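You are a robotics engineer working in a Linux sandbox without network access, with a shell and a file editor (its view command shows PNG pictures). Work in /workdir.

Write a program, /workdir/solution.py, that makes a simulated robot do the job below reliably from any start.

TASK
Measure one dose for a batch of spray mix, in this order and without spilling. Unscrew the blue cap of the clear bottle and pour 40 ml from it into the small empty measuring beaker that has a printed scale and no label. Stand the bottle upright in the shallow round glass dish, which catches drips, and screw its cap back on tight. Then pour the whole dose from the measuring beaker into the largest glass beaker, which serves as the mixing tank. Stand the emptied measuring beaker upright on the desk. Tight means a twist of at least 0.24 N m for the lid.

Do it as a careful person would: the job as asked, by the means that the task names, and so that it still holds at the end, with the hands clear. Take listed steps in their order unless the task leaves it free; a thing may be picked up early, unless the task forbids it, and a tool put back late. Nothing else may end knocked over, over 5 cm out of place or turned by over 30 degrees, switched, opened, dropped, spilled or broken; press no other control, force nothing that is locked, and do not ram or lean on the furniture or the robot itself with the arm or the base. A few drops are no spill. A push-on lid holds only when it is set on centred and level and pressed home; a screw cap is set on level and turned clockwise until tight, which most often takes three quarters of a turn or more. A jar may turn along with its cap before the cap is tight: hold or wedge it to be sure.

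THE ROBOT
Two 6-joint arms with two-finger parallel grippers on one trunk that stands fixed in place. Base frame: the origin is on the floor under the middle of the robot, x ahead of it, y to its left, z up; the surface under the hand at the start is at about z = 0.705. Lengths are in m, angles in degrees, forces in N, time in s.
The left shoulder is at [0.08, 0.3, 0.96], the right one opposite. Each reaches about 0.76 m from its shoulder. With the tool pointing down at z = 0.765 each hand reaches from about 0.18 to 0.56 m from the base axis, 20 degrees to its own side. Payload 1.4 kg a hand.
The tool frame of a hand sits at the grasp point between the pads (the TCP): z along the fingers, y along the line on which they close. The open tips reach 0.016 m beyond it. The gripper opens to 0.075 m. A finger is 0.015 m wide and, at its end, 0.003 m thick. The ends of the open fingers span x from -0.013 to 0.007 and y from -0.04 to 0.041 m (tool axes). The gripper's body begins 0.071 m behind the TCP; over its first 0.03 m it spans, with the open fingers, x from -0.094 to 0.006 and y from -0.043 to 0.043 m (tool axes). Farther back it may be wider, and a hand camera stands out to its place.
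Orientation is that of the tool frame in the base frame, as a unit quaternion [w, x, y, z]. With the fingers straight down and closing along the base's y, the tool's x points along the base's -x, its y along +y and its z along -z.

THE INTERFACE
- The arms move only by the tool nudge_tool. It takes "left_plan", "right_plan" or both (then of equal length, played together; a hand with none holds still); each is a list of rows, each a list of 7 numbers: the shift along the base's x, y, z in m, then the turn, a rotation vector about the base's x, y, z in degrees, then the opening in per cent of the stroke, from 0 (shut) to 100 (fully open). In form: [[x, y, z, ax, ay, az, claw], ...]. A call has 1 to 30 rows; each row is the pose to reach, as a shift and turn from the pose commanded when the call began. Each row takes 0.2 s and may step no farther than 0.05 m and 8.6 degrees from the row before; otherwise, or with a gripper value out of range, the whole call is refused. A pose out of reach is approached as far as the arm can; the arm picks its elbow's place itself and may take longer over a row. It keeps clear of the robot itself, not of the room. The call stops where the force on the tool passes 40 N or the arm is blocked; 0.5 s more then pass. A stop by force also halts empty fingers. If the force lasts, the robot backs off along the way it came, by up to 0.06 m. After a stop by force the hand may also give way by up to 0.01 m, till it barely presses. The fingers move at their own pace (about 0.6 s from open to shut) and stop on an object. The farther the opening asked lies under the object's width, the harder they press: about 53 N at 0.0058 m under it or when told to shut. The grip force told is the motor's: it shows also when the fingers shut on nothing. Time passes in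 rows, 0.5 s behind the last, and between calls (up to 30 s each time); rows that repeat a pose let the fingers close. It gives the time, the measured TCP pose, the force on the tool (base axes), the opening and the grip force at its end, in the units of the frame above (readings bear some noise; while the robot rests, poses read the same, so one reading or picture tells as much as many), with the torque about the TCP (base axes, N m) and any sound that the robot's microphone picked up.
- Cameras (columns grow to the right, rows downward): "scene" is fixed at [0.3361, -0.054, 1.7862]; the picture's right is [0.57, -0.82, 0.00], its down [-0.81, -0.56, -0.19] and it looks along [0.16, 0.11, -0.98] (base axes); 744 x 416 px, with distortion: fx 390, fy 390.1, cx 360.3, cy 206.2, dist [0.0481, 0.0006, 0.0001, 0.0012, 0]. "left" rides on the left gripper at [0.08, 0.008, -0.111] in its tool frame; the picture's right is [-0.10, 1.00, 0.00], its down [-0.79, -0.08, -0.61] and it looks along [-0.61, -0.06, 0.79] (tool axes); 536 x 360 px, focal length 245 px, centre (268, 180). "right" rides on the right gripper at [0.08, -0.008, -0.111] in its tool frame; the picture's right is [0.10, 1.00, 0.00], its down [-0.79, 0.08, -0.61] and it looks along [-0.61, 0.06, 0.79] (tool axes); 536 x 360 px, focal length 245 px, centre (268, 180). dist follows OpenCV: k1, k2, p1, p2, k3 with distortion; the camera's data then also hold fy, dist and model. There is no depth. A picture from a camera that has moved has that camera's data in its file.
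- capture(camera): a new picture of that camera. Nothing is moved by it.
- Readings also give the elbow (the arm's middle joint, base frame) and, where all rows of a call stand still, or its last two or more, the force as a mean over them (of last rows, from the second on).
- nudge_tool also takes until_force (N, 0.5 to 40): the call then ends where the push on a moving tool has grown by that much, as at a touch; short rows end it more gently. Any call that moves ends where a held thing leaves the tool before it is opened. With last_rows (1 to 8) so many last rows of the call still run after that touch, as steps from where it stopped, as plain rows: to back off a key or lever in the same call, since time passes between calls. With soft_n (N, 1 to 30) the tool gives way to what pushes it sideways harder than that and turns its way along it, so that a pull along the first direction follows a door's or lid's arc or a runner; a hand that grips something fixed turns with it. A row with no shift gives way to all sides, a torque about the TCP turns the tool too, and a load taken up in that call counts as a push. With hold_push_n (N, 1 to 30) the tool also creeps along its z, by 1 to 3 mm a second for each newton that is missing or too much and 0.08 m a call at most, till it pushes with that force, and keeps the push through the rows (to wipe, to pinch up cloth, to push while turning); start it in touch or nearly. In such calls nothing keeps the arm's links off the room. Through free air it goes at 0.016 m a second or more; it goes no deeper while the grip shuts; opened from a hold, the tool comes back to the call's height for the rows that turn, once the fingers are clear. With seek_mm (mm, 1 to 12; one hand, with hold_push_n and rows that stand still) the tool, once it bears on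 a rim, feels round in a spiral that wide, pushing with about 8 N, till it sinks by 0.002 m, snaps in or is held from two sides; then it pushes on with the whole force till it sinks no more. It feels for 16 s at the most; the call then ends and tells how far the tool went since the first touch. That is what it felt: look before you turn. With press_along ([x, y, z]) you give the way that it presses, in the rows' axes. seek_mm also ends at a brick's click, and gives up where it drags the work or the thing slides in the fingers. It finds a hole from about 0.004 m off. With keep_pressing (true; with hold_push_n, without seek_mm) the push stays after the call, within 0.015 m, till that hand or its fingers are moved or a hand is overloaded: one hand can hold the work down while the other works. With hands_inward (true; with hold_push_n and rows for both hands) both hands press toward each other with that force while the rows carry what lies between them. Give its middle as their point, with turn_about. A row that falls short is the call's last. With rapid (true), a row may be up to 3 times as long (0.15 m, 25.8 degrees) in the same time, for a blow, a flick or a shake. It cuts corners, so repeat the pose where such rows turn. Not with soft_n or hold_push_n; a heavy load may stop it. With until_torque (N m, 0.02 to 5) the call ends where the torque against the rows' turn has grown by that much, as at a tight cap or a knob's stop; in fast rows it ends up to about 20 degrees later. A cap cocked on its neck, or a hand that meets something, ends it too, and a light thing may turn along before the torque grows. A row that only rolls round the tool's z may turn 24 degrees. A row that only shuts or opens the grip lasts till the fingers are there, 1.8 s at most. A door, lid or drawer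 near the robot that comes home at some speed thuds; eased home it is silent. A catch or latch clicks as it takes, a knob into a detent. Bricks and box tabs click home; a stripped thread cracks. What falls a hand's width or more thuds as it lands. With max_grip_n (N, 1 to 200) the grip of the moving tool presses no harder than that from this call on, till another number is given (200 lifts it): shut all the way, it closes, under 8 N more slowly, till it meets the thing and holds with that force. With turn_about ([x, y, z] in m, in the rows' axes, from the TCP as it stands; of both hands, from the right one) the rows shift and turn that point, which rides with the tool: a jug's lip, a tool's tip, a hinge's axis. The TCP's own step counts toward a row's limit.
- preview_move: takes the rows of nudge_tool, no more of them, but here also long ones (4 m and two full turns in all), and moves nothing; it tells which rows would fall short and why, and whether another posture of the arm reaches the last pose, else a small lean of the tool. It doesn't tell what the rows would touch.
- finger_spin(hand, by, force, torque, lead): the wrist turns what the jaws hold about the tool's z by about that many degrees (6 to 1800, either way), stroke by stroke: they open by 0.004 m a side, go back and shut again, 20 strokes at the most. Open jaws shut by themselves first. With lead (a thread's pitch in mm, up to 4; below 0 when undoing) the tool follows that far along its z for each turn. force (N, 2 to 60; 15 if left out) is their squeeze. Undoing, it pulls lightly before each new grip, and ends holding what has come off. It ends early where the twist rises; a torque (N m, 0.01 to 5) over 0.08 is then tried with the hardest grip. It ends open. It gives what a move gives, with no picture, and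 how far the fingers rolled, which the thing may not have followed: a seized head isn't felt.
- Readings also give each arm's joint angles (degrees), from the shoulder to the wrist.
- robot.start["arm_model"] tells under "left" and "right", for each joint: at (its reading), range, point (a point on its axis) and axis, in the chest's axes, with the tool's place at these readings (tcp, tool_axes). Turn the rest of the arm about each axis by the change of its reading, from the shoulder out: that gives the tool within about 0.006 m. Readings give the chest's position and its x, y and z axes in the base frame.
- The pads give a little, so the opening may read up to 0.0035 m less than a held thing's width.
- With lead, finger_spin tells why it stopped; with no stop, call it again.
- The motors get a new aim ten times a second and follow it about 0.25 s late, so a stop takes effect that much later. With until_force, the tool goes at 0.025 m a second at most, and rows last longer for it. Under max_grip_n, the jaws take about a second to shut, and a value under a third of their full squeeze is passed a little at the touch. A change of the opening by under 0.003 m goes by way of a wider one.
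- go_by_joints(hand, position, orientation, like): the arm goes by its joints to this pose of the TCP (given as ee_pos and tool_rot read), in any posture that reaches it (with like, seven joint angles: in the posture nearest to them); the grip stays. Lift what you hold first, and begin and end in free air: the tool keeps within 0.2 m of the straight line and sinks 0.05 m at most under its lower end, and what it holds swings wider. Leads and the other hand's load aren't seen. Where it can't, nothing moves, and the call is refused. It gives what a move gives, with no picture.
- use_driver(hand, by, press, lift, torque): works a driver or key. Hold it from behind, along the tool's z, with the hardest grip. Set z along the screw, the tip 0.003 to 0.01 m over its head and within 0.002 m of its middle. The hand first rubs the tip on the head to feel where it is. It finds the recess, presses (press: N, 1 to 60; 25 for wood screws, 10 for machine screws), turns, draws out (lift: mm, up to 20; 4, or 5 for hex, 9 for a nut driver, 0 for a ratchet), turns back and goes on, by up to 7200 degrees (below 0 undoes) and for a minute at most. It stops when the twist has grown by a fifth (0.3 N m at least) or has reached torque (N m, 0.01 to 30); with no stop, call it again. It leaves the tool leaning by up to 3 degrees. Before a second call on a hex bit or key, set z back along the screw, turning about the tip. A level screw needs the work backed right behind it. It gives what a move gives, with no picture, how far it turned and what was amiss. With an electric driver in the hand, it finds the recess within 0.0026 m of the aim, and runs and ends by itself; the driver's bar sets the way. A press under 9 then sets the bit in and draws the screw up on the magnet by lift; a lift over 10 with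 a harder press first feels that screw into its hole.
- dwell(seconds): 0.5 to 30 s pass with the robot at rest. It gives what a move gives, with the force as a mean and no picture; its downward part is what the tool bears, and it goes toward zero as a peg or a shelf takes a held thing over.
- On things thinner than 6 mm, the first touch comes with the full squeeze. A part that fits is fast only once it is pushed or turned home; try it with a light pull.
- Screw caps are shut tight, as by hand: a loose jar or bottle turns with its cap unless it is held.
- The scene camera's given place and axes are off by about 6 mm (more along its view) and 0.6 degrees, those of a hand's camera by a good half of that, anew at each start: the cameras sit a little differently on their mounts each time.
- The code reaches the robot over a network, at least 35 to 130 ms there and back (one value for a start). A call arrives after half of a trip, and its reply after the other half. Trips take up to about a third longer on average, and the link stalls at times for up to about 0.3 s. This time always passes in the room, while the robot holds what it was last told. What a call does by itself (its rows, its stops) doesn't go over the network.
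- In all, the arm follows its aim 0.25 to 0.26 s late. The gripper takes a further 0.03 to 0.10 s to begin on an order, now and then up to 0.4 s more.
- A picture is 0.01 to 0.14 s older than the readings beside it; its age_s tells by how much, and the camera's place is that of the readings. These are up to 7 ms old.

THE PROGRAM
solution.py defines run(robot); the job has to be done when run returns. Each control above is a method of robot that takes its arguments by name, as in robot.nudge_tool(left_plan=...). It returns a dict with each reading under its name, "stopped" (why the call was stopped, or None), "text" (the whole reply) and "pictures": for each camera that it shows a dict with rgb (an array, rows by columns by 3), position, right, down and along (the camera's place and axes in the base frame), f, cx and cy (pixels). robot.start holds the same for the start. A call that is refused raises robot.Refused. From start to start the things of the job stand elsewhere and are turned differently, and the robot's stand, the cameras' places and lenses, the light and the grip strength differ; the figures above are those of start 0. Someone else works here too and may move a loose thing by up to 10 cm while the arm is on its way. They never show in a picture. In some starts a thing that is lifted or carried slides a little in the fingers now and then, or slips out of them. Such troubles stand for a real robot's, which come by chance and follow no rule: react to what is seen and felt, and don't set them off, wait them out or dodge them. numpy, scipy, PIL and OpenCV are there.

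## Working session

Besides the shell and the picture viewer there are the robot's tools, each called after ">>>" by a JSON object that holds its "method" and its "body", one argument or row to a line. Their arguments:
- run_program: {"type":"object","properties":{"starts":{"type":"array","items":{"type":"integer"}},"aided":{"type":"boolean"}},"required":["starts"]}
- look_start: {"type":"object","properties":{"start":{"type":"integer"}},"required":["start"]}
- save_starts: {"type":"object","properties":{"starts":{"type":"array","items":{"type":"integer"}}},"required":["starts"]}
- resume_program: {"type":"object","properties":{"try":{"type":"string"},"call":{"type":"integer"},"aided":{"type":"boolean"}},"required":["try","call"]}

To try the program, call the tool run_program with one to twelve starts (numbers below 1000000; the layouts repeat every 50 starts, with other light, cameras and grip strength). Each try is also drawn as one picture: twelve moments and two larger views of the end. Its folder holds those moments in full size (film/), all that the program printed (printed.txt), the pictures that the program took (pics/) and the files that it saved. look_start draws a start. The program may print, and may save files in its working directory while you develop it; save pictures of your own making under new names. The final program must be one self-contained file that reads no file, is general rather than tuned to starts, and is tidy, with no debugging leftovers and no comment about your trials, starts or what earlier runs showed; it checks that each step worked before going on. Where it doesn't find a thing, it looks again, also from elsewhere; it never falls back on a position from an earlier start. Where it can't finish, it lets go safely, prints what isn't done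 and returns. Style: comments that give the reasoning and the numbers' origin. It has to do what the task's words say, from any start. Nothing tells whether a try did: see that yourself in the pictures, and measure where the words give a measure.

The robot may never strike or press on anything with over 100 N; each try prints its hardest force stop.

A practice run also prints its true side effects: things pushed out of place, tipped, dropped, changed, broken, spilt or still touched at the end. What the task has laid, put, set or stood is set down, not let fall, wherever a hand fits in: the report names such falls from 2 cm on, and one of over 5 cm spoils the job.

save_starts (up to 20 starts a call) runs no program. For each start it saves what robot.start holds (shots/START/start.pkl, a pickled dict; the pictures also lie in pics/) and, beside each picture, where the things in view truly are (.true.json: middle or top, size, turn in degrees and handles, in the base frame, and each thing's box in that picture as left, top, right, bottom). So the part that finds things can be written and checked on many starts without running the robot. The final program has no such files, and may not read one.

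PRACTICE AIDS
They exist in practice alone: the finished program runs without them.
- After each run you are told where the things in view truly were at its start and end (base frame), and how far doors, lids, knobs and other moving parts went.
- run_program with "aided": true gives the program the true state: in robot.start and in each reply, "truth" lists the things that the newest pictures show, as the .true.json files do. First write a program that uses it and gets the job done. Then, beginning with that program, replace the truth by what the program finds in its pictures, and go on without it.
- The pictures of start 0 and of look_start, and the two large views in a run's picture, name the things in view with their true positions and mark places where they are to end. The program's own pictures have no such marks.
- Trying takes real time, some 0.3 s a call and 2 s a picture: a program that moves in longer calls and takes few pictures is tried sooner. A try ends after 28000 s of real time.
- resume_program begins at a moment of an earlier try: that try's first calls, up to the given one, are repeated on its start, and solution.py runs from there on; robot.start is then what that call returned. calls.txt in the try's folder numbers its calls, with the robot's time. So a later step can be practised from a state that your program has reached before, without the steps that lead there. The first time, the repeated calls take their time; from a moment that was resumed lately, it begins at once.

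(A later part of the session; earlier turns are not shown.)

View /workdir/pics/r.png

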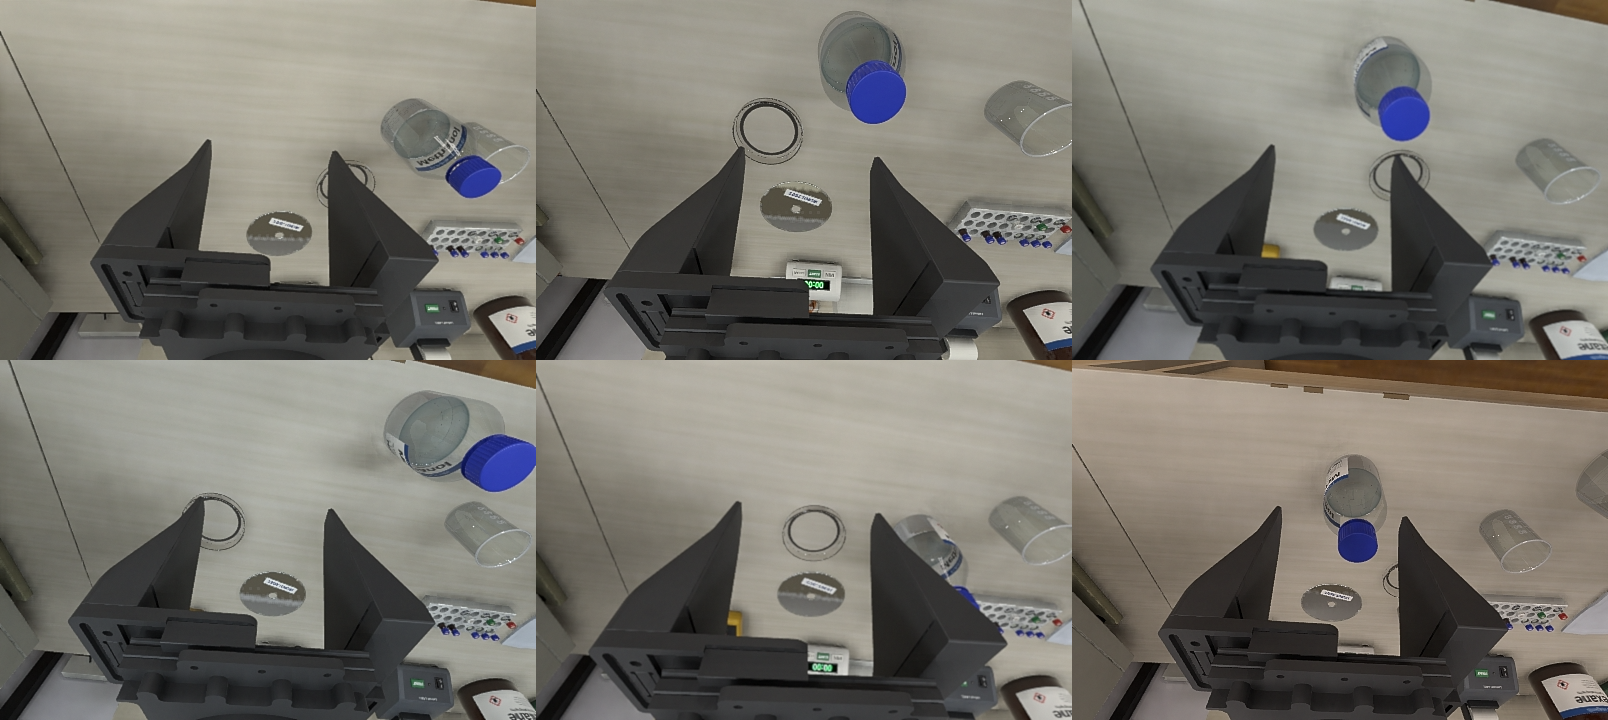

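View /workdir/pics/z.png

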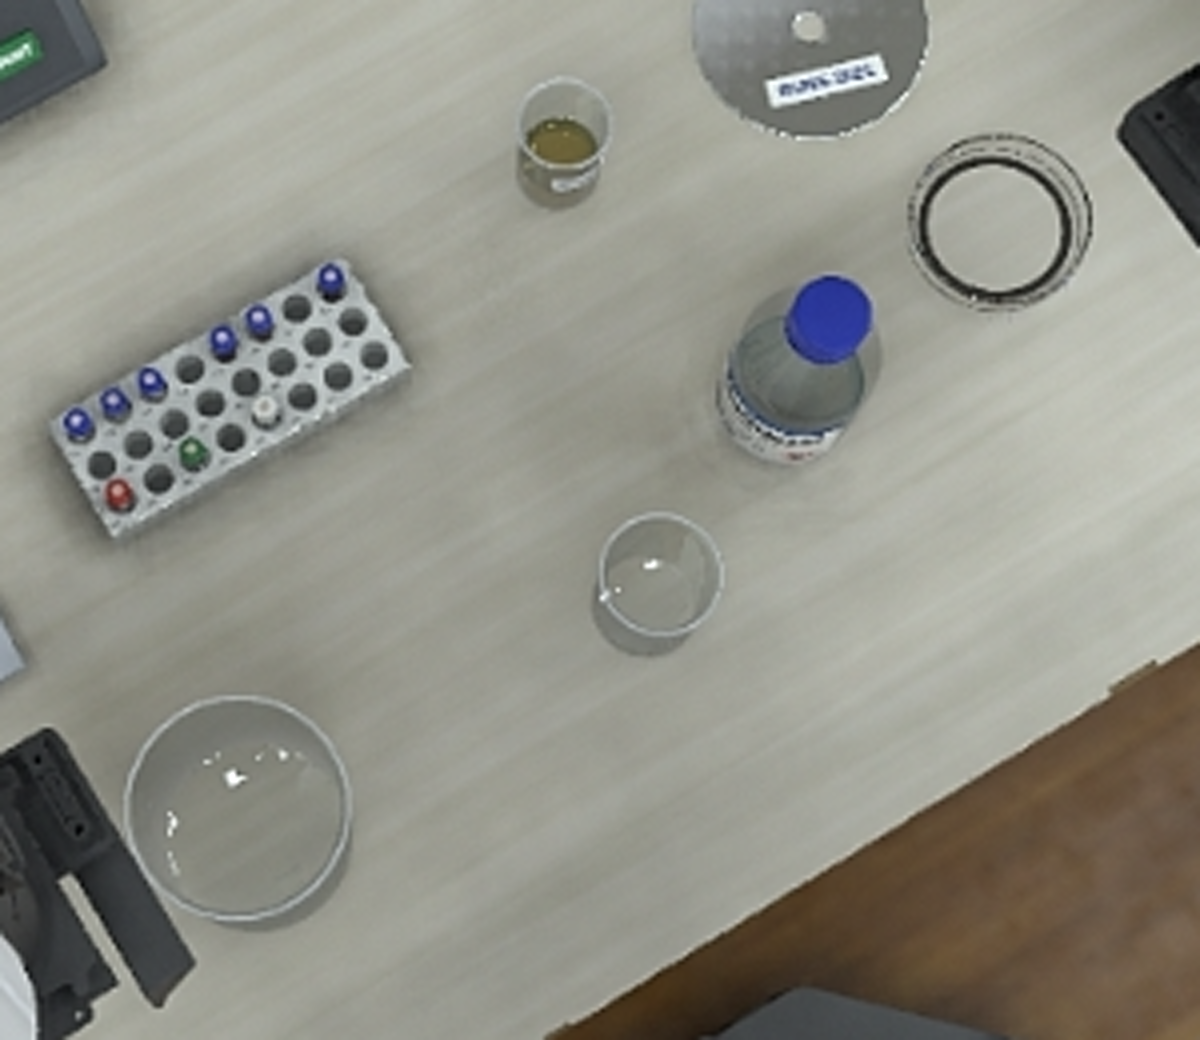

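```bash
mkdir -p /workdir/dev; cd /workdir/dev; cat > kin.py <<'E'
import numpy as np, pickle
from scipy.spatial.transform import Rotation as Rot
def poe(m,q):
    T=np.eye(4); pts=[]
    for i in range(7):
        a=np.array(m['axis'][i]);p=np.array(m['point'][i])
        pts.append(T[:3,:3]@p+T[:3,3])
        if not a.any(): continue
        R=Rot.from_rotvec(a/np.linalg.norm(a)*np.radians(q[i]-m['at'][i])).as_matrix()
        S=np.eye(4);S[:3,:3]=R;S[:3,3]=p-R@p
        T=T@S
    return T[:3,:3]@np.array(m['tcp'])+T[:3,3], T[:3,:3]@np.array(m['tool_axes']).T, np.array(pts)
if __name__=='__main__':
  np.set_printoptions(precision=4,suppress=True)
  for s in (0,3,15):
    d=pickle.load(open(f'../shots/{s}/start.pkl','rb'))
    for h in ('left','right'):
        p,R,pts=poe(d['arm_model'][h],[0,0,0,90,0,90,0])
        print(s,h,p,R.ravel());print(pts[[0,1,3,4,5,6]].ravel())
E
python3 kin.py
```

```text
0 left [0.5653 0.3    0.2801] [ 0.     -0.      1.      0.      1.      0.     -1.      0.      0.0001]
[ 0.06    0.3    -0.0409  0.08    0.3     0.      0.08    0.3     0.264
  0.325   0.3     0.3241  0.399   0.3     0.3635  0.4343  0.3     0.3241]
0 right [ 0.5653 -0.3     0.2799] [-0.0001 -0.      1.     -0.      1.     -0.     -1.     -0.     -0.    ]
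[ 0.06   -0.3    -0.0409  0.08   -0.2999 -0.      0.08   -0.3     0.2639
  0.3251 -0.3     0.324   0.399  -0.3     0.3635  0.4344 -0.3     0.3239]
3 left [0.5653 0.3    0.28  ] [-0.0001 -0.0001  1.      0.      1.      0.0001 -1.     -0.0001 -0.0001]
[ 0.06    0.3    -0.0409  0.08    0.3     0.      0.08    0.3     0.264
  0.325   0.3     0.324   0.399   0.3     0.3635  0.4343  0.3     0.324 ]
3 right [ 0.5652 -0.3     0.28  ] [-0.     -0.0001  1.      0.0001  1.      0.0001 -1.      0.0001 -0.    ]
[ 0.06   -0.3    -0.0409  0.08   -0.2999  0.      0.08   -0.3     0.264
  0.325  -0.3     0.3239  0.3989 -0.3001  0.3635  0.4343 -0.3001  0.3239]
15 left [0.5653 0.2999 0.28  ] [ 0.0001  0.0002  1.      0.0001  1.     -0.0001 -1.0001 -0.      0.    ]
[ 0.06    0.3    -0.0409  0.08    0.3     0.      0.08    0.3     0.264
  0.325   0.2999  0.324   0.399   0.3     0.3635  0.4343  0.2999  0.324 ]
15 right [ 0.5652 -0.2999  0.2801] [ 0.0001  0.      1.      0.      1.     -0.     -1.      0.0001  0.    ]
[ 0.06   -0.3    -0.0409  0.08   -0.3    -0.      0.08   -0.3     0.2641
  0.325  -0.2999  0.324   0.399  -0.3     0.3635  0.4343 -0.3     0.324 ]
```

```bash
cd /workdir/dev; cat > base.py <<'E'
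import numpy as np
import cv2
from scipy.spatial.transform import Rotation as Rot

DESK = 0.705
SIDE = {"left": -1.0, "right": 1.0}
UP = np.array([0.0, 0.0, 1.0])
LOW = np.array([-148.0, -88.0, 2.0, -88.0, 2.0, -118.0])
HIGH = np.array([173.0, 118.0, 175.0, 88.0, 178.0, 118.0])
R0 = np.array([[0.0, 0.0, 1.0], [0.0, 1.0, 0.0], [-1.0, 0.0, 0.0]])
FORE = np.hypot(0.245, 0.06)
FORE_BEND = np.degrees(np.arctan2(0.06, 0.245))


def turn(axis, deg):
    axis = np.asarray(axis, float)
    return cv2.Rodrigues(axis / np.linalg.norm(axis) * np.radians(deg))[0]


def rotvec(R):
    return np.degrees(Rot.from_matrix(R).as_rotvec())


def from_rotvec(v):
    return cv2.Rodrigues(np.radians(np.asarray(v, float)))[0]


def tool_frame(heading, lean, camera_up=False):
    """heading: where the fingers point seen from above; lean: from straight down."""
    R = turn(UP, heading) @ turn([0, 1, 0], 90 - lean) @ R0
    return R @ np.diag([-1.0, -1.0, 1.0]) if camera_up else R


def ik(hand, p, R):
    s = SIDE[hand]
    w = p - 0.044 * R[:, 0] - 0.1663 * R[:, 2] - np.array([0.06, -0.3 * s, 0.96])
    yaw = np.degrees(np.arctan2(w[1], w[0]))
    M = turn(UP, -yaw) @ R @ R0.T
    b = np.degrees(np.arcsin(np.clip(M[1, 0], -1, 1)))
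    a = np.degrees(np.arctan2(-M[2, 0], M[0, 0]))
    c = np.degrees(np.arctan2(-M[1, 2], M[1, 1]))
    phi = (a + 90 + 45) % 360 - 45
    u = np.hypot(w[0], w[1]) - 0.02 - 0.074 * np.sin(np.radians(phi))
    v = w[2] - 0.074 * np.cos(np.radians(phi))
    d = np.hypot(u, v)
    k = (d * d - 0.264 ** 2 - FORE ** 2) / (2 * 0.264 * FORE)
    if abs(k) > 1:
        return None
    e = np.arccos(k)
    q2 = np.degrees(np.arctan2(u, v) - np.arctan2(FORE * np.sin(e), 0.264 + FORE * np.cos(e)))
    q4 = np.degrees(e) + FORE_BEND
    return np.array([s * yaw, q2, q4, phi - q2 - q4, 90 - s * b, s * c])


def fk(hand, q):
    s = SIDE[hand]
    A = turn(UP, s * q[0])
    ray = lambda deg: A @ np.array([np.sin(np.radians(deg)), 0, np.cos(np.radians(deg))])
    sh = np.array([0.06, -0.3 * s, 0.96]) + 0.02 * A[:, 0]
    el = sh + 0.264 * ray(q[1])
    w5 = el + FORE * ray(q[1] + q[2] - FORE_BEND)
    phi = q[1] + q[2] + q[3]
    w6 = w5 + 0.074 * ray(phi)
    R = A @ turn([0, 1, 0], phi - 90) @ turn(UP, -s * (q[4] - 90)) @ turn([1, 0, 0], s * q[5]) @ R0
    return w6 + 0.044 * R[:, 0] + 0.1663 * R[:, 2], R, (sh, el, w5, w6)


def margin(q):
    return -99.0 if q is None else float(min((q - LOW).min(), (HIGH - q).min()))
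E
python3 - <<'E'
import sys; sys.path.insert(0,'/workdir/dev')
from base import *
from kin import poe
import pickle
np.set_printoptions(precision=1,suppress=True,linewidth=200)
d=pickle.load(open('/workdir/shots/0/start.pkl','rb'))
rng=np.random.default_rng(0)
for h in SIDE:
    for i in range(4):
        q=rng.uniform([-60,0,40,-80,10,-110],[60,90,150,80,170,110])
        p,R,_=poe(d['arm_model'][h],np.insert(q,2,0)); p=p+[0,0,0.96]
        p2,R2,_=fk(h,q)
        print(np.abs(p-p2).max(),np.abs(R-R2).max(),q,ik(h,p2,R2))
for P in ([0.3,-0.24],[0.33,-0.07],[0.45,-0.25],[0.53,-0.12],[0.62,-0.17],[0.51,-0.42],[0.36,-0.33]):
    print(P)
    for up,lean in ((False,45),(False,60),(False,70),(True,45),(True,60),(True,70)):
        print('  ',up,lean,' '.join('%3d'%max(-9,margin(ik('right',np.array(P+[0.765]),tool_frame(hd,lean,up)))) for hd in range(-180,180,15)))
    print('     down', ' '.join('%3d'%max(-9,margin(ik('right',np.array(P+[0.83]),tool_frame(hd,0)))) for hd in range(-180,180,15)))
print('           ',' '.join('%3d'%hd for hd in range(-180,180,15)))
E
```

```text
4.743828919345772e-05 5.829200866691586e-05 [ 16.4  24.3  44.5 -77.4 140.1  90.8] [ 16.4  24.3  44.5 -77.4 140.1  90.8]
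4.328408390597005e-05 9.421165851997149e-05 [  12.8   65.7   99.8   69.6  140.5 -109.4] [  12.8   65.7   99.8   69.6  140.5 -109.4]
6.459142192150047e-05 6.799220345188317e-05 [ 42.9   3.  120.3 -51.9 148.1   9.1] [ 42.9   3.  120.3 -51.9 148.1   9.1]
7.963161137292118e-05 7.840566476252642e-05 [-24.   38.   43.1 -60.1 117.3  32.4] [-24.   38.   43.1 -60.1 117.3  32.4]
5.743927152346284e-05 7.068278850203003e-05 [ 13.8  34.5 149.7  76.9 119.7  33.1] [ 13.8  34.5 149.7  76.9 119.7  33.1]
0.00011370667217458497 8.25117405896525e-05 [ 22.6  35.   54.9  35.4  94.1 -41.7] [ 22.6  35.   54.9  35.4  94.1 -41.7]
0.0001378188568584432 9.743097219172547e-05 [ -1.7  80.1 142.7 -22.8 101.4 -39.2] [ -1.7  80.1 142.7 -22.8 101.4 -39.2]
5.529276835916641e-05 8.079923927134525e-05 [11.3 30.4 83.1 62.4 46.3 27.1] [11.3 30.4 83.1 62.4 46.3 27.1]
[0.3, -0.24]
   False 45  -9  -9  -9  -9  -9  -9  -9   2  21  22  13   6   2   0   2   7  14  24  19   0  -9  -9  -9  -9
   False 60  -9  -9  -9  -9  -9  -9  -9  -9   3  24   9   0  -9  -9  -9   0  11  26   0  -9  -9  -9  -9  -9
   False 70  -9  -9  -9  -9  -9  -9  -9  -9  -9  17   8  -9  -9  -9  -9  -9  10  12  -9  -9  -9  -9  -9  -9
   True 45   9   8   9  13  18  26  36  48  40  27  14  -9  -9  -9  -9  -7  15  29  42  47  34  25  17  12
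   True 60  -8  -9  -8  -4   2  10  21  34  34  29  17  -9  -9  -9  -9  -7  19  30  35  32  19   9   1  -4
   True 70  -9  -9  -9  -9  -9   0   9  22  28  21  18  -9  -9  -9  -9  -9  18  21  29  20   8  -1  -9  -9
     down  -9  -9  -9  -9  -7   8  24  39  43  45  47  47  47  46  47  47  47  45  43  37  22   6  -9  -9
[0.33, -0.07]
   False 45  -9  -9  -9  -9  -9  -9  -9  -9  -3  14  35  44  35  29  26  25  28  32  40  44  22   3  -9  -9
   False 60  -9  -9  -9  -9  -9  -9  -9  -9  -9   0  26  31  27  20  15  13  18  24  34  28   9  -9  -9  -9
   False 70  -9  -9  -9  -9  -9  -9  -9  -9  -9  -9  16  21  23   0  -9  -9  -5  12  24  18  -4  -9  -9  -9
   True 45  -9  -9  -9  -9  -9  -9  -4   9  25  43  35  13  -8  -9  -9  -9  -9  -9   4  27  44  32  15   1
   True 60  -9  -9  -9  -9  -9  -9  -9  -9   8  30  28  14  -9  -9  -9  -9  -9  -9   2  28  31  16  -4  -9
   True 70  -9  -9  -9  -9  -9  -9  -9  -9  -7  16  19  11  -9  -9  -9  -9  -9  -9  -4  18  24   1  -9  -9
     down  -9  -9  -9  -9  -9  -9  -6   9  24  39  40  38  38  37  36  36  37  37  38  39  40  30  15   0
[0.45, -0.25]
   False 45  -9  -9  -9  -9  -9  -9   1  20  42  48  43  38  35  35  38  43  48  41  20   1  -9  -9  -9  -9
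   False 60  -9  -9  -9  -9  -9  -9  -9   8  28  33  34  28  22  22  28  34  33  28   7  -9  -9  -9  -9  -9
   False 70  -9  -9  -9  -9  -9  -9  -9  -5  18  24  23   6  -2  -1   6  23  24  18  -6  -9  -9  -9  -9  -9
   True 45  -9  -9  -9  -9  -9   2  22  43  27   5  -9  -9  -9  -9  -9  -9   5  27  43  22   2  -9  -9  -9
   True 60  -9  -9  -9  -9  -9  -9   4  31  28   2  -9  -9  -9  -9  -9  -9   3  28  31   3  -9  -9  -9  -9
   True 70  -9  -9  -9  -9  -9  -9  -9  18  18  -4  -9  -9  -9  -9  -9  -9  -4  18  17  -9  -9  -9  -9  -9
     down  -9  -9  -9  -9  -3  11  27  36  34  33  32  31  31  31  31  32  33  35  36  26  11  -4  -9  -9
[0.53, -0.12]
   False 45  -9  -9  -9  -9  -9  -9  -9  -9  26  44  50  59  67  65  65  68  57  49  43  22  -9  -9  -9  -9
   False 60  -9  -9  -9  -9  -9  -9  -9  -9  18  29  37  49  46  41  41  48  46  35  28  12  -9  -9  -9  -9
   False 70  -9  -9  -9  -9  -9  -9  -9  -9   7  19  29  38  26  21  21  28  40  26  18  -9  -9  -9  -9  -9
   True 45  -9  -9  -9  -9  -9  -9  -9  -9  25  18  -3  -9  -9  -9  -9  -9  -9   0  22  17  -9  -9  -9  -9
   True 60  -9  -9  -9  -9  -9  -9  -9  -9  11  18  -9  -9  -9  -9  -9  -9  -9  -4  24  -9  -9  -9  -9  -9
   True 70  -9  -9  -9  -9  -9  -9  -9  -9  -9  15  -9  -9  -9  -9  -9  -9  -9  -9  18  -9  -9  -9  -9  -9
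     down  -9  -9  -9  -9  -9  -3  11  16  11   3  -9  -9  -9  -9  -9  -9  -9  -9   6  12  17   8  -6  -9
[0.62, -0.17]
   False 45  -9  -9  -9  -9  -9  -9  -9  -9  -9  47  55  61  63  64  63  60  53  43  -9  -9  -9  -9  -9  -9
   False 60  -9  -9  -9  -9  -9  -9  -9  -9  -9  33  44  58  55  53  56  54  41  31  -9  -9  -9  -9  -9  -9
   False 70  -9  -9  -9  -9  -9  -9  -9  -9  -9  24  37  43  35  34  37  46  34  22  -9  -9  -9  -9  -9  -9
   True 45  -9  -9  -9  -9  -9  -9  -9  -9  -9   3  -9  -9  -9  -9  -9  -9  -9   9  -9  -9  -9  -9  -9  -9
   True 60  -9  -9  -9  -9  -9  -9  -9  -9  -9  -1  -9  -9  -9  -9  -9  -9  -9   5  -9  -9  -9  -9  -9  -9
   True 70  -9  -9  -9  -9  -9  -9  -9  -9  -9  -9  -9  -9  -9  -9  -9  -9  -9  -1  -9  -9  -9  -9  -9  -9
     down  -9  -9  -9  -9  -9  -9  -9  -9  -9  -9  -9  -9  -9  -9  -9  -9  -9  -9  -9  -9  -9  -9  -9  -9
[0.51, -0.42]
   False 45  -9  -9  -9  -9  -5  13  34  46  53  59  55  54  55  59  53  46  34  13  -4  -9  -9  -9  -9  -9
   False 60  -9  -9  -9  -9  -9   0  27  31  40  47  37  34  37  47  40  31  27   0  -9  -9  -9  -9  -9  -9
   False 70  -9  -9  -9  -9  -9  -9  18  21  33  26  16  13  16  26  33  21  18  -9  -9  -9  -9  -9  -9  -9
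   True 45  -9  -9  -9  -9  -9  17  33  11  -9  -9  -9  -9  -9  -9  -9  11  32  17  -9  -9  -9  -9  -9  -9
   True 60  -9  -9  -9  -9  -9  -9  28   9  -9  -9  -9  -9  -9  -9  -9   9  28  -9  -9  -9  -9  -9  -9  -9
   True 70  -9  -9  -9  -9  -9  -9  18   4  -9  -9  -9  -9  -9  -9  -9   3  18  -9  -9  -9  -9  -9  -9  -9
     down  -9  -9  -9   2  18  25  22  20  17  15  13  12  13  15  17  20  22  25  18   2  -9  -9  -9  -9
[0.36, -0.33]
   False 45  -9  -9  -9  -9  -9  -4  13  33  31  22  16  13  13  15  21  28  38  17   0  -9  -9  -9  -9  -9
   False 60  -9  -9  -9  -9  -9  -9  -3  21  27  15   8   0   0   7  13  24  28   1  -9  -9  -9  -9  -9  -9
   False 70  -9  -9  -9  -9  -9  -9  -9   8  19  13  -9  -9  -9  -9   6  21  17  -9  -9  -9  -9  -9  -9  -9
   True 45  -6  -3   2  10  21  34  46  39  19  -4  -9  -9  -9  -9  -9  13  35  45  37  24  13   4  -2  -5
   True 60  -9  -9  -9  -8   3  18  35  30  23  -7  -9  -9  -9  -9  -9  15  29  34  22   6  -5  -9  -9  -9
   True 70  -9  -9  -9  -9  -9   5  23  21  18  -9  -9  -9  -9  -9  -9  14  20  27   9  -6  -9  -9  -9  -9
     down  -9  -9  -9  -4  11  27  41  45  44  43  43  42  42  43  43  44  44  45  30  15   0  -9  -9  -9
            -180 -165 -150 -135 -120 -105 -90 -75 -60 -45 -30 -15   0  15  30  45  60  75  90 105 120 135 150 165
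```

```bash
cd /workdir/dev; cat > xlib.py <<'E'

import pickle, time
np.set_printoptions(precision=4, suppress=True, linewidth=200)


class X:
    def __init__(s, robot):
        s.robot = robot
        s.r = robot.start
        s.n = 0
        s.claw = {h: 100.0 for h in SIDE}
        s.log = []

    def pose(s, h):
        w, x, y, z = s.r[h + "_tool_rot"]
        return np.array(s.r[h + "_ee_pos"]), Rot.from_quat([x, y, z, w]).as_matrix()

    def q(s, h):
        return np.delete(np.array(s.r[h + "_joint angles"]), 2)

    def call(s, name, **kw):
        t = time.time()
        r = getattr(s.robot, name)(**kw)
        s.r = {**s.r, **r}
        s.last = r
        s.n += 1
        s.dt = time.time() - t
        return r

    def show(s, h, tag=""):
        r = s.r
        print(s.n, tag, "t", r["time"], np.array(r[h + "_ee_pos"]), "q", s.q(h), "F", r[h + "_ft_force"], "T", r[h + "_torque"], "o", r[h + "_opening"], r[h + "_gripper_force"], r["stopped"], "%.1fs" % s.dt)

    def go(s, h, p, R=None, claw=None, step=0.035, deg=8.0, **kw):
        p0, Ra = s.pose(h)
        d = np.asarray(p) - p0
        v = np.zeros(3) if R is None else rotvec(R @ Ra.T)
        if claw is not None:
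            s.claw[h] = claw
        n = int(max(1, np.ceil(np.linalg.norm(d) / step), np.ceil(np.linalg.norm(v) / deg)))
        rows = [[*map(float, d * k / n), *map(float, v * k / n), s.claw[h]] for k in range(1, n + 1)]
        r = s.call("nudge_tool", **{h + "_plan": rows}, **kw)
        p1, Rb = s.pose(h)
        s.show(h, "go err %s %s" % ((p1 - p) * 1000, None if R is None else rotvec(Rb @ R.T)))
        return r

    def grip(s, h, claw, **kw):
        s.claw[h] = claw
        r = s.call("nudge_tool", **{h + "_plan": [[0, 0, 0, 0, 0, 0, claw]] * 3}, **kw)
        s.show(h, "grip")
        return r

    def pic(s, cam, tag=""):
        r = s.call("capture", camera=cam)
        c = r["pictures"][cam]
        pickle.dump({**s.r, "pictures": {cam: c}}, open("p%03d_%s_%s.pkl" % (s.n, cam, tag), "wb"))
        print(s.n, "pic", cam, tag, "%.1fs" % s.dt)
        return c

    def true(s, name):
        for t in s.r.get("truth", []) if not isinstance(s.r.get("truth"), dict) else s.r["truth"]["things"]:
            if t["name"] == name:
                return t
E
cat > e1.py <<'E'

def run(robot):
    x = X(robot)
    print(type(robot.start["truth"]), str(robot.start["truth"])[:300])
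    cap = np.array(x.true("lid")["centre"])
    bk = np.array(x.true("one hundred millilitre beaker")["centre"])
    r = x.go("right", [0.35, -0.3, 0.95], tool_frame(20, 20))
    print({k: (v if k not in ("pictures", "truth") else len(v)) for k, v in r.items()})
    x.go("left", [0.40, 0.3, 0.97], tool_frame(-20, 20))
    r = x.call("capture", camera="scene")
    print({k: (v if k not in ("pictures", "truth") else len(v)) for k, v in r.items()})
    x.pic("scene")
    R = tool_frame(40, 75)
    p = np.array([0.36, -0.22, 0.80])
    print(ik("right", p, R))
    R = tool_frame(70, 65)
    p = np.array([0.41, -0.19, 0.78])
    print(ik("right", p, R))
    x.go("right", p + [0, 0, 0.1], R)
    x.go("right", p, R)
    x.go("right", p, R)
    x.go("right", p, R)
    x.pic("right", "side")
    x.pic("scene")
    x.go("right", p + [0, 0, 0.12], R)
    R = tool_frame(30, 25)
    x.go("right", cap + [0, 0, 0.06], R)
    x.go("right", cap + [0, 0, 0.03], R)
    x.go("right", cap + [0, 0, 0.03], R)
    x.pic("right", "cap")
    x.grip("right", 0)
    x.pic("right", "shut")
    x.grip("right", 100)
    x.go("right", [0.35, -0.3, 0.95], tool_frame(20, 20))
    R = tool_frame(-20, 60)
    p = bk + [-0.05, 0.02, 0.05]
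    print(ik("left", p, R))
    x.go("left", p + [0, 0, 0.18], R)
    x.go("left", p + [0, 0, 0.03], R)
    x.pic("left", "beaker")
    x.pic("scene")
E
cat base.py xlib.py e1.py > ../solution.py
```

```text
(no output)
```

>>> {"method": "run_program", "body": {
  "starts": [1],
  "aided": true
}}

```text
start 1: the program ran to its end; ended at 22 s after 23 calls; force stops 0; side effects: methanol bottle tipped; picture: runs/002_start1/film.png
truly, at the start (base frame, m): working methanol bottle middle [0.365, -0.266, 0.771], turned 162.0 degrees; one hundred millilitre beaker middle [0.4, -0.07, 0.741], turned -90.0 degrees; petri dish middle [0.47, -0.347, 0.712], turned -99.0 degrees; large beaker middle [0.434, 0.245, 0.768], turned 167.0 degrees; preparation desk middle [0.65, 0.275, 0.354], turned -90.0 degrees; lid middle [0.365, -0.266, 0.833], turned 162.0 degrees; white bench wipe middle [0.594, 0.268, 0.708], its own corners [[0.52, 0.336, 0.708], [0.526, 0.199, 0.71], [0.664, 0.2, 0.708], [0.657, 0.338, 0.71]], 100% lying open; blank data disc middle [0.61, -0.3, 0.706], turned -107.0 degrees; solvent beaker middle [0.58, 0.47, 0.741], turned -90.0 degrees; red-capped sample vial middle [0.57, 0.12, 0.725], turned -110.0 degrees; extract beaker middle [0.61, -0.15, 0.735], turned -90.0 degrees; sample vial middle [0.61, 0.12, 0.725], turned -72.0 degrees; green-capped standard vial middle [0.57, 0.08, 0.725], turned -101.0 degrees; sample vial middle [0.61, 0.1, 0.725], turned -85.0 degrees; sample vial middle [0.61, 0.08, 0.725], turned -98.0 degrees; white-capped blank vial middle [0.57, 0.04, 0.725], turned -74.0 degrees
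truly, at the end (base frame, m): working methanol bottle middle [0.269, -0.274, 0.738], turned 97.0 degrees; one hundred millilitre beaker middle [0.4, -0.07, 0.741], turned -90.0 degrees; petri dish middle [0.47, -0.347, 0.712], turned -99.0 degrees; large beaker middle [0.434, 0.245, 0.768], turned 167.0 degrees; preparation desk middle [0.65, 0.275, 0.354], turned -90.0 degrees; white-capped blank vial middle [0.57, 0.04, 0.725], turned -74.0 degrees; green-capped standard vial middle [0.57, 0.08, 0.725], turned -101.0 degrees; lid middle [0.207, -0.281, 0.738], turned 97.0 degrees; vial rack of the day middle [0.59, 0.05, 0.714], turned -90.0 degrees; sample vial middle [0.61, -0.02, 0.725], turned -96.0 degrees; sample vial middle [0.61, 0.02, 0.725], turned -70.0 degrees; sample vial middle [0.61, 0.04, 0.725], turned -107.0 degrees; red-capped sample vial middle [0.57, 0.12, 0.725], turned -110.0 degrees; extract beaker middle [0.61, -0.15, 0.735], turned -90.0 degrees; sample vial middle [0.61, 0.08, 0.725], turned -98.0 degrees; sample vial middle [0.61, 0.1, 0.725], turned -85.0 degrees
truly, parts that move: timer min key slides from 0 (shut) to 2 (open) mm: -0 at the start, -0 to -0 on the way, -0 at the end
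9 -0.1908  0.8782] q [ -2.7  11.4 133.6   3.2  30.6 -53.5] F [-1.8, 0.3, 0.1] T [-0.08, 0.14, -0.05] o 0.0751 0.1 None 3.9s
6 go err [27.4  5.8 40.5] [ 3.2286 -8.55    2.1872] t 6.5 [ 0.4374 -0.1842  0.8205] q [ -2.9  29.1 135.1 -25.9  25.7 -52.8] F [-1.8, 0.8, 14.9] T [-1.01, 0.66, -0.26] o 0.0751 0.2 None 2.4s
7 go err [35.3 11.6 35.7] [  3.4629 -10.2059   2.6984] t 7.5 [ 0.4453 -0.1784  0.8157] q [ -2.   31.7 134.1 -29.8  25.7 -51.9] F [0.4, 3.0, 24.3] T [-1.74, 1.03, -0.03] o 0.0751 0.2 None 2.6s
8 go err [49.1 10.6 33. ] [  2.7206 -12.1926   1.5133] t 8.4 [ 0.4591 -0.1794  0.813 ] q [ -1.7  33.6 133.  -34.2  27.2 -50.2] F [2.4, 6.2, 33.2] T [-2.11, 1.39, 0.15] o 0.0751 0.1 None 2.6s
9 pic right side 2.6s
10 pic scene  1.5s
11 go err [-104.2  -22.6 -108.5] [-7.7627 29.8035 -5.2429] t 9.7 [ 0.3058 -0.2126  0.7915] q [ -4.1  19.4 140.   16.3  40.2 -52.3] F [2.3, -1.8, -2.2] T [0.1, -0.05, -0.03] o 0.0751 0.0 None 2.4s
12 go err [-4.7 -7.7 -2. ] [-0.9607  1.2415 -0.4716] t 11.5 [ 0.3603 -0.2737  0.891 ] q [  2.9  -0.7 126.3  33.1  79.9 -24.8] F [4.0, -0.3, -1.7] T [0.01, -0.03, 0.1] o 0.0751 0.0 None 3.4s
13 go err [2.9 0.6 7.7] [-0.2343 -0.8922 -0.0768] t 12.3 [ 0.3679 -0.2654  0.8707] q [  4.1   1.4 129.8  25.2  79.7 -23.9] F [-0.7, -0.2, 2.8] T [-0.14, 0.06, 0.03] o 0.0751 0.0 None 1.3s
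14 go err [-1.8  1.2 -1.9] [-0.1221  0.3216  0.1623] t 13.3 [ 0.3632 -0.2648  0.8611] q [  4.2   2.4 131.   24.1  79.4 -23.9] F [-4.3, -0.4, 1.0] T [0.0, -0.06, 0.08] o 0.0751 0.1 None 1.4s
15 pic right cap 1.0s
16 grip t 14.9 [ 0.363  -0.2648  0.8603] q [  4.2   2.5 131.1  24.   79.4 -23.9] F [-1.7, -0.1, 0.3] T [-0.02, 0.0, 0.0] o 0.0 45.3 None 1.7s
17 pic right shut 1.4s
18 grip t 16.7 [ 0.3633 -0.265   0.8603] q [  4.1   2.5 131.1  23.9  79.4 -23.9] F [-1.2, -0.2, 0.2] T [-0.01, 0.04, -0.03] o 0.0749 0.1 None 2.2s
19 go err [-3.4  2.5 -7.2] [0.401  0.648  0.3305] t 17.9 [ 0.3466 -0.2975  0.9428] q [ -0.9  -4.  116.6  49.3  82.5 -19.9] F [0.5, 1.4, -1.6] T [0.0, -0.13, 0.02] o 0.0749 0.0 None 1.5s
[ 60.3693  34.9554 129.2532 -37.0541 124.1204  23.0289]
20 go err [-0.7  3.7  1.4] [ 0.4522 -0.0896 -0.6191] t 20.7 [ 0.3493 -0.0463  0.9724] q [ 60.1   7.4 115.7   4.  123.6  22.2] F [-2.3, 4.0, 0.1] T [0.1, 0.01, -0.04] o 0.0751 0.0 None 3.4s
21 go err [ 1.7 -4.   6. ] [-0.6262 -0.6203  0.1577] t 22.3 [ 0.3517 -0.054   0.827 ] q [ 60.5  28.5 128.3 -30.5 124.5  23.1] F [-2.1, 2.2, 4.1] T [0.11, 0.03, -0.06] o 0.0751 0.0 None 2.6s
22 pic left beaker 1.2s
23 pic scene  1.7s
```

```bash
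cd /workdir; ls -R runs/002_start1 | head -100 | tr '\n' ' '; head -c 5000 runs/002_start1/printed.txt; cat runs/002_start1/calls.txt | cut -c1-200 | head
```

```text
runs/002_start1: calls.txt film film.png p004_scene_.pkl p009_right_side.pkl p010_scene_.pkl p015_right_cap.pkl p017_right_shut.pkl p022_left_beaker.pkl p023_scene_.pkl pics printed.txt solution.py  runs/002_start1/film: 00_0s.png 01_3s.png 02_3s.png 03_3s.png 04_8s.png 05_9s.png 06_9s.png 07_15s.png 08_21s.png 09_22s.png 10_22s.png 11_22s.png  runs/002_start1/pics: 000_left.json 000_left.png 000_right.json 000_right.png 000_scene.json 000_scene.png 003_scene.json 003_scene.png 004_scene.json 004_scene.png 010_right.json 010_right.png 011_scene.json 011_scene.png 016_right.json 016_right.png 019_right.json 019_right.png 025_left.json 025_left.png 026_scene.json 026_scene.png <class 'list'> [{'name': 'working methanol bottle', 'centre': [0.365, -0.266, 0.771], 'size': [0.066, 0.066, 0.133], 'yaw': 162.0, 'tilt': 0, 'foot_top_z': [0.705, 0.838]}, {'name': 'one hundred millilitre beaker', 'centre': [0.4, -0.07, 0.741], 'size': [0.056, 0.053, 0.072], 'yaw': -90.0, 'tilt': 0, 'foot_top_z':
1 go err [2.  0.2 0.8] [-0.2202 -0.1491 -0.0497] t 1.4 [ 0.352  -0.2998  0.9508] q [ -0.9  -3.7 114.6  50.2  83.2 -19.9] F [0.4, 0.9, -0.4] T [0.02, -0.06, -0.09] o 0.0751 0.1 None 2.6s
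{'stopped': None, 'text': "time: 1.4\nleft_ee_pos: [0.3974, 0.3004, 0.8851]\nleft_tool_rot: [0.003, 0.004, 1.0, 0.003]\nleft_ft_force: [-0.3, 0.4, -0.3]\nleft_torque: [0.02, 0.0, 0.01]\nleft_opening: 0.0751\nleft_gripper_force: 0.0\nleft_joint angles: [0.2, 26.5, 0.0, 93.5, 59.7, 90.3, -0.3]\nleft_elbow: [0.1988, 0.3018, 1.1957]\nright_ee_pos: [0.352, -0.2998, 0.9508]\nright_tool_rot: [0.172, -0.171, 0.97, 0.028]\nright_ft_force: [0.4, 0.9, -0.4]\nright_torque: [0.02, -0.06, -0.09]\nright_opening: 0.0751\nright_gripper_force: 0.1\nright_joint angles: [-0.9, -3.7, 0.0, 114.6, 50.2, 83.2, -19.9]\nright_elbow: [0.0639, -0.2994, 1.225]\nright joints allow a turn about the tool's z of: [150.0, -100.0]\nchest position: [-0.0001, 0.0, 0.9599]\nchest axes: [[1.0, 0.0, 0.0], [0.0, 1.0, 0.0], [0.0, 0.0, 1.0]]", 'time': 1.4, 'left_ee_pos': [0.3974, 0.3004, 0.8851], 'left_tool_rot': [0.003, 0.004, 1.0, 0.003], 'left_ft_force': [-0.3, 0.4, -0.3], 'left_torque': [0.02, 0.0, 0.01], 'left_opening': 0.0751, 'left_gripper_force': 0.0, 'left_joint angles': [0.2, 26.5, 0.0, 93.5, 59.7, 90.3, -0.3], 'left_elbow': [0.1988, 0.3018, 1.1957], 'right_ee_pos': [0.352, -0.2998, 0.9508], 'right_tool_rot': [0.172, -0.171, 0.97, 0.028], 'right_ft_force': [0.4, 0.9, -0.4], 'right_torque': [0.02, -0.06, -0.09], 'right_opening': 0.0751, 'right_gripper_force': 0.1, 'right_joint angles': [-0.9, -3.7, 0.0, 114.6, 50.2, 83.2, -19.9], 'right_elbow': [0.0639, -0.2994, 1.225], "right joints allow a turn about the tool's z of": [150.0, -100.0], 'chest position': [-0.0001, 0.0, 0.9599], 'chest axes': [[1.0, 0.0, 0.0], [0.0, 1.0, 0.0], [0.0, 0.0, 1.0]], 'truth': 16, 'pictures': 0}
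2 go err [-0.9 -0.2 -1.5] [0.0407 0.5905 0.4542] t 2.8 [0.3991 0.2998 0.9685] q [ -0.8   6.8  99.6  55.3  83.4 -19.2] F [2.4, -0.7, 0.7] T [0.03, -0.03, 0.01] o 0.0751 0.1 None 2.3s
{'stopped': None, 'text': 'taken', 'taken': '', 'truth': 16, 'pictures': 1}
4 pic scene  1.5s
[  -4.9047   44.5711  169.6403 -103.4893   47.0096  -14.4647]
[ -2.659   32.5213 137.0503 -22.1578  30.1043 -53.5412]
5 go err [-5.1 -0.8 -1.8] [-0.3178  0.8868 -0.2446] t 5.3 [ 0.4049 -0.1908  0.8782] q [ -2.7  11.4 133.6   3.2  30.6 -53.5] F [-1.8, 0.3, 0.1] T [-0.08, 0.14, -0.05] o 0.0751 0.1 None 3.9s
6 go err [27.4  5.8 40.5] [ 3.2286 -8.55    2.1872] t 6.5 [ 0.4374 -0.1842  0.8205] q [ -2.9  29.1 135.1 -25.9  25.7 -52.8] F [-1.8, 0.8, 14.9] T [-1.01, 0.66, -0.26] o 0.0751 0.2 None 2.4s
7 go err [35.3 11.6 35.7] [  3.4629 -10.2059   2.6984] t 7.5 [ 0.4453 -0.1784  0.8157] q [ -2.   31.7 134.1 -29.8  25.7 -51.9] F [0.4, 3.0, 24.3] T [-1.74, 1.03, -0.03] o 0.0751 0.2 None 2.6s
8 go err [49.1 10.6 33. ] [  2.7206 -12.1926   1.5133] t 8.4 [ 0.4591 -0.1794  0.813 ] q [ -1.7  33.6 133.  -34.2  27.2 -50.2] F [2.4, 6.2, 33.2] T [-2.11, 1.39, 0.15] o 0.0751 0.1 None 2.6s
9 pic right side 2.6s
10 pic scene  1.5s
11 go err [-104.2  -22.6 -108.5] [-7.7627 29.8035 -5.2429] t 9.7 [ 0.3058 -0.2126  0.7915] q [ -4.1  19.4 140.   16.3  40.2 -52.3] F [2.3, -1.8, -2.2] T [0.1, -0.05, -0.03] o 0.0751 0.0 None 2.4s
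12 go err [-4.7 -7.7 -2. ] [-0.9607  1.2415 -0.4716] t 11.5 [ 0.3603 -0.2737  0.891 ] q [  2.9  -0.7 126.3  33.1  79.9 -24.8] F [4.0, -0.3, -1.7] T [0.01, -0.03, 0.1] o 0.0751 0.0 None 3.4s
13 go err [2.9 0.6 7.7] [-0.2343 -0.8922 -0.0768] t 12.3 [ 0.3679 -0.2654  0.8707] q [  4.1   1.4 129.8  25.2  79.7 -23.9] F [-0.7, -0.2, 2.8] T [-0.14, 0.06, 0.03] o 0.0751 0.0 None 1.3s
14 go err [-1.8  1.2 -1.9] [-0.1221  0.3216  0.1623] t 13.3 [ 0.3632 -0.2648  0.8611] q [  4.2   2.4 131.   24.1  79.4 -23.9] F [-4.3, -0.4, 1.0] T [0.0, -0.06, 0.08] o 0.0751 0.1 None 1.4s
15 pic right cap 1.0s
16 grip t 14.9 [ 0.363  -0.2648  0.8603] q [  4.2   2.5 131.1  24.   79.4 -23.9] F [-1.7, -0.1, 0.3] T [-0.02, 0.0, 0.0] o 0.0 45.3 None 1.7s
17 pic right shut 1.4s
18 grip t 16.7 [ 0.3633 -0.265   0.8603] q [  4.1   2.5 131.1  23.9  79.4 -23.9] F [-1.2, -0.2, 0.2] T [-0.01, 0.04, -0.03] o 0.0749 0.1 None 2.2s
19 go err [-3.4  2.5 -7.2] [0.401  0.648  0.3305] t 17.9 [ 0.3466 -0.2975  0.9428] q [ -0.9  -4.  116.6  49.3  82.5 -19.9] F [0.5, 1.4, -1.6] T [0.0, -0.13, 0.02] o 0.0749 0.0 None 1.5s
[ 60.3693  34.9554 129.2532 -37.0541 124.1204  23.0289]
20 go err [-0.7  3.7  1.4] [ 0.4522 -0.0896 -0.6191] t 20.7 [ 0.3493 -0.0463  0.9724] q [ 60.1   7.4 115.7   4.  123.6  22.2] F [-2.3, 4.0, 0.1] T [0.1, 0.01, -0.04] o 0.0751 0.0 None 3.4s
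21 go err [ 1.7 -4.   6. ] [-0.6262 -0.6203  0.1577] t 22.3 [ 0.3517 -0.054   0.827 ] q [ 60.5  28.5 128.31 1.4 s nudge_tool
2 2.8 s nudge_tool
3 2.8 s capture
4 2.9 s capture
5 5.3 s nudge_tool
6 6.5 s nudge_tool
7 7.5 s nudge_tool
8 8.4 s nudge_tool
9 8.5 s capture
10 8.6 s capture
```

View /workdir/runs/002_start1/film.png

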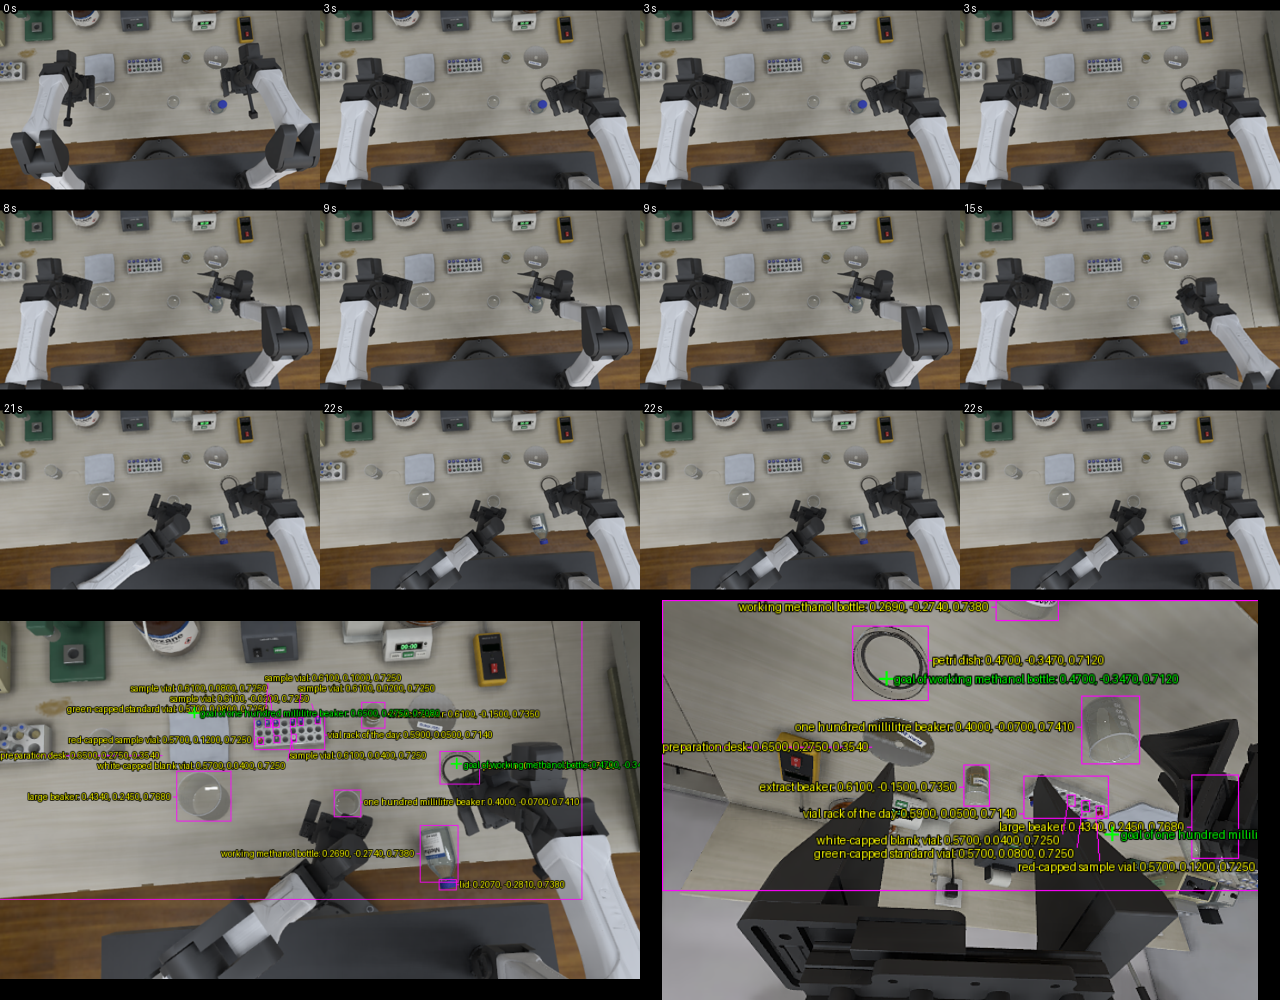

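```bash
cd /workdir; python3 - <<'E'
import cv2,numpy as np
d='runs/002_start1/pics/'
a=cv2.resize(cv2.imread(d+'025_left.png'),None,fx=2,fy=2,interpolation=cv2.INTER_CUBIC)
b=np.hstack([cv2.imread(d+'016_right.png'),cv2.imread(d+'019_right.png')])
cv2.imwrite('pics/z.png',np.vstack([a,b]))
E
```

```text
(no output)
```

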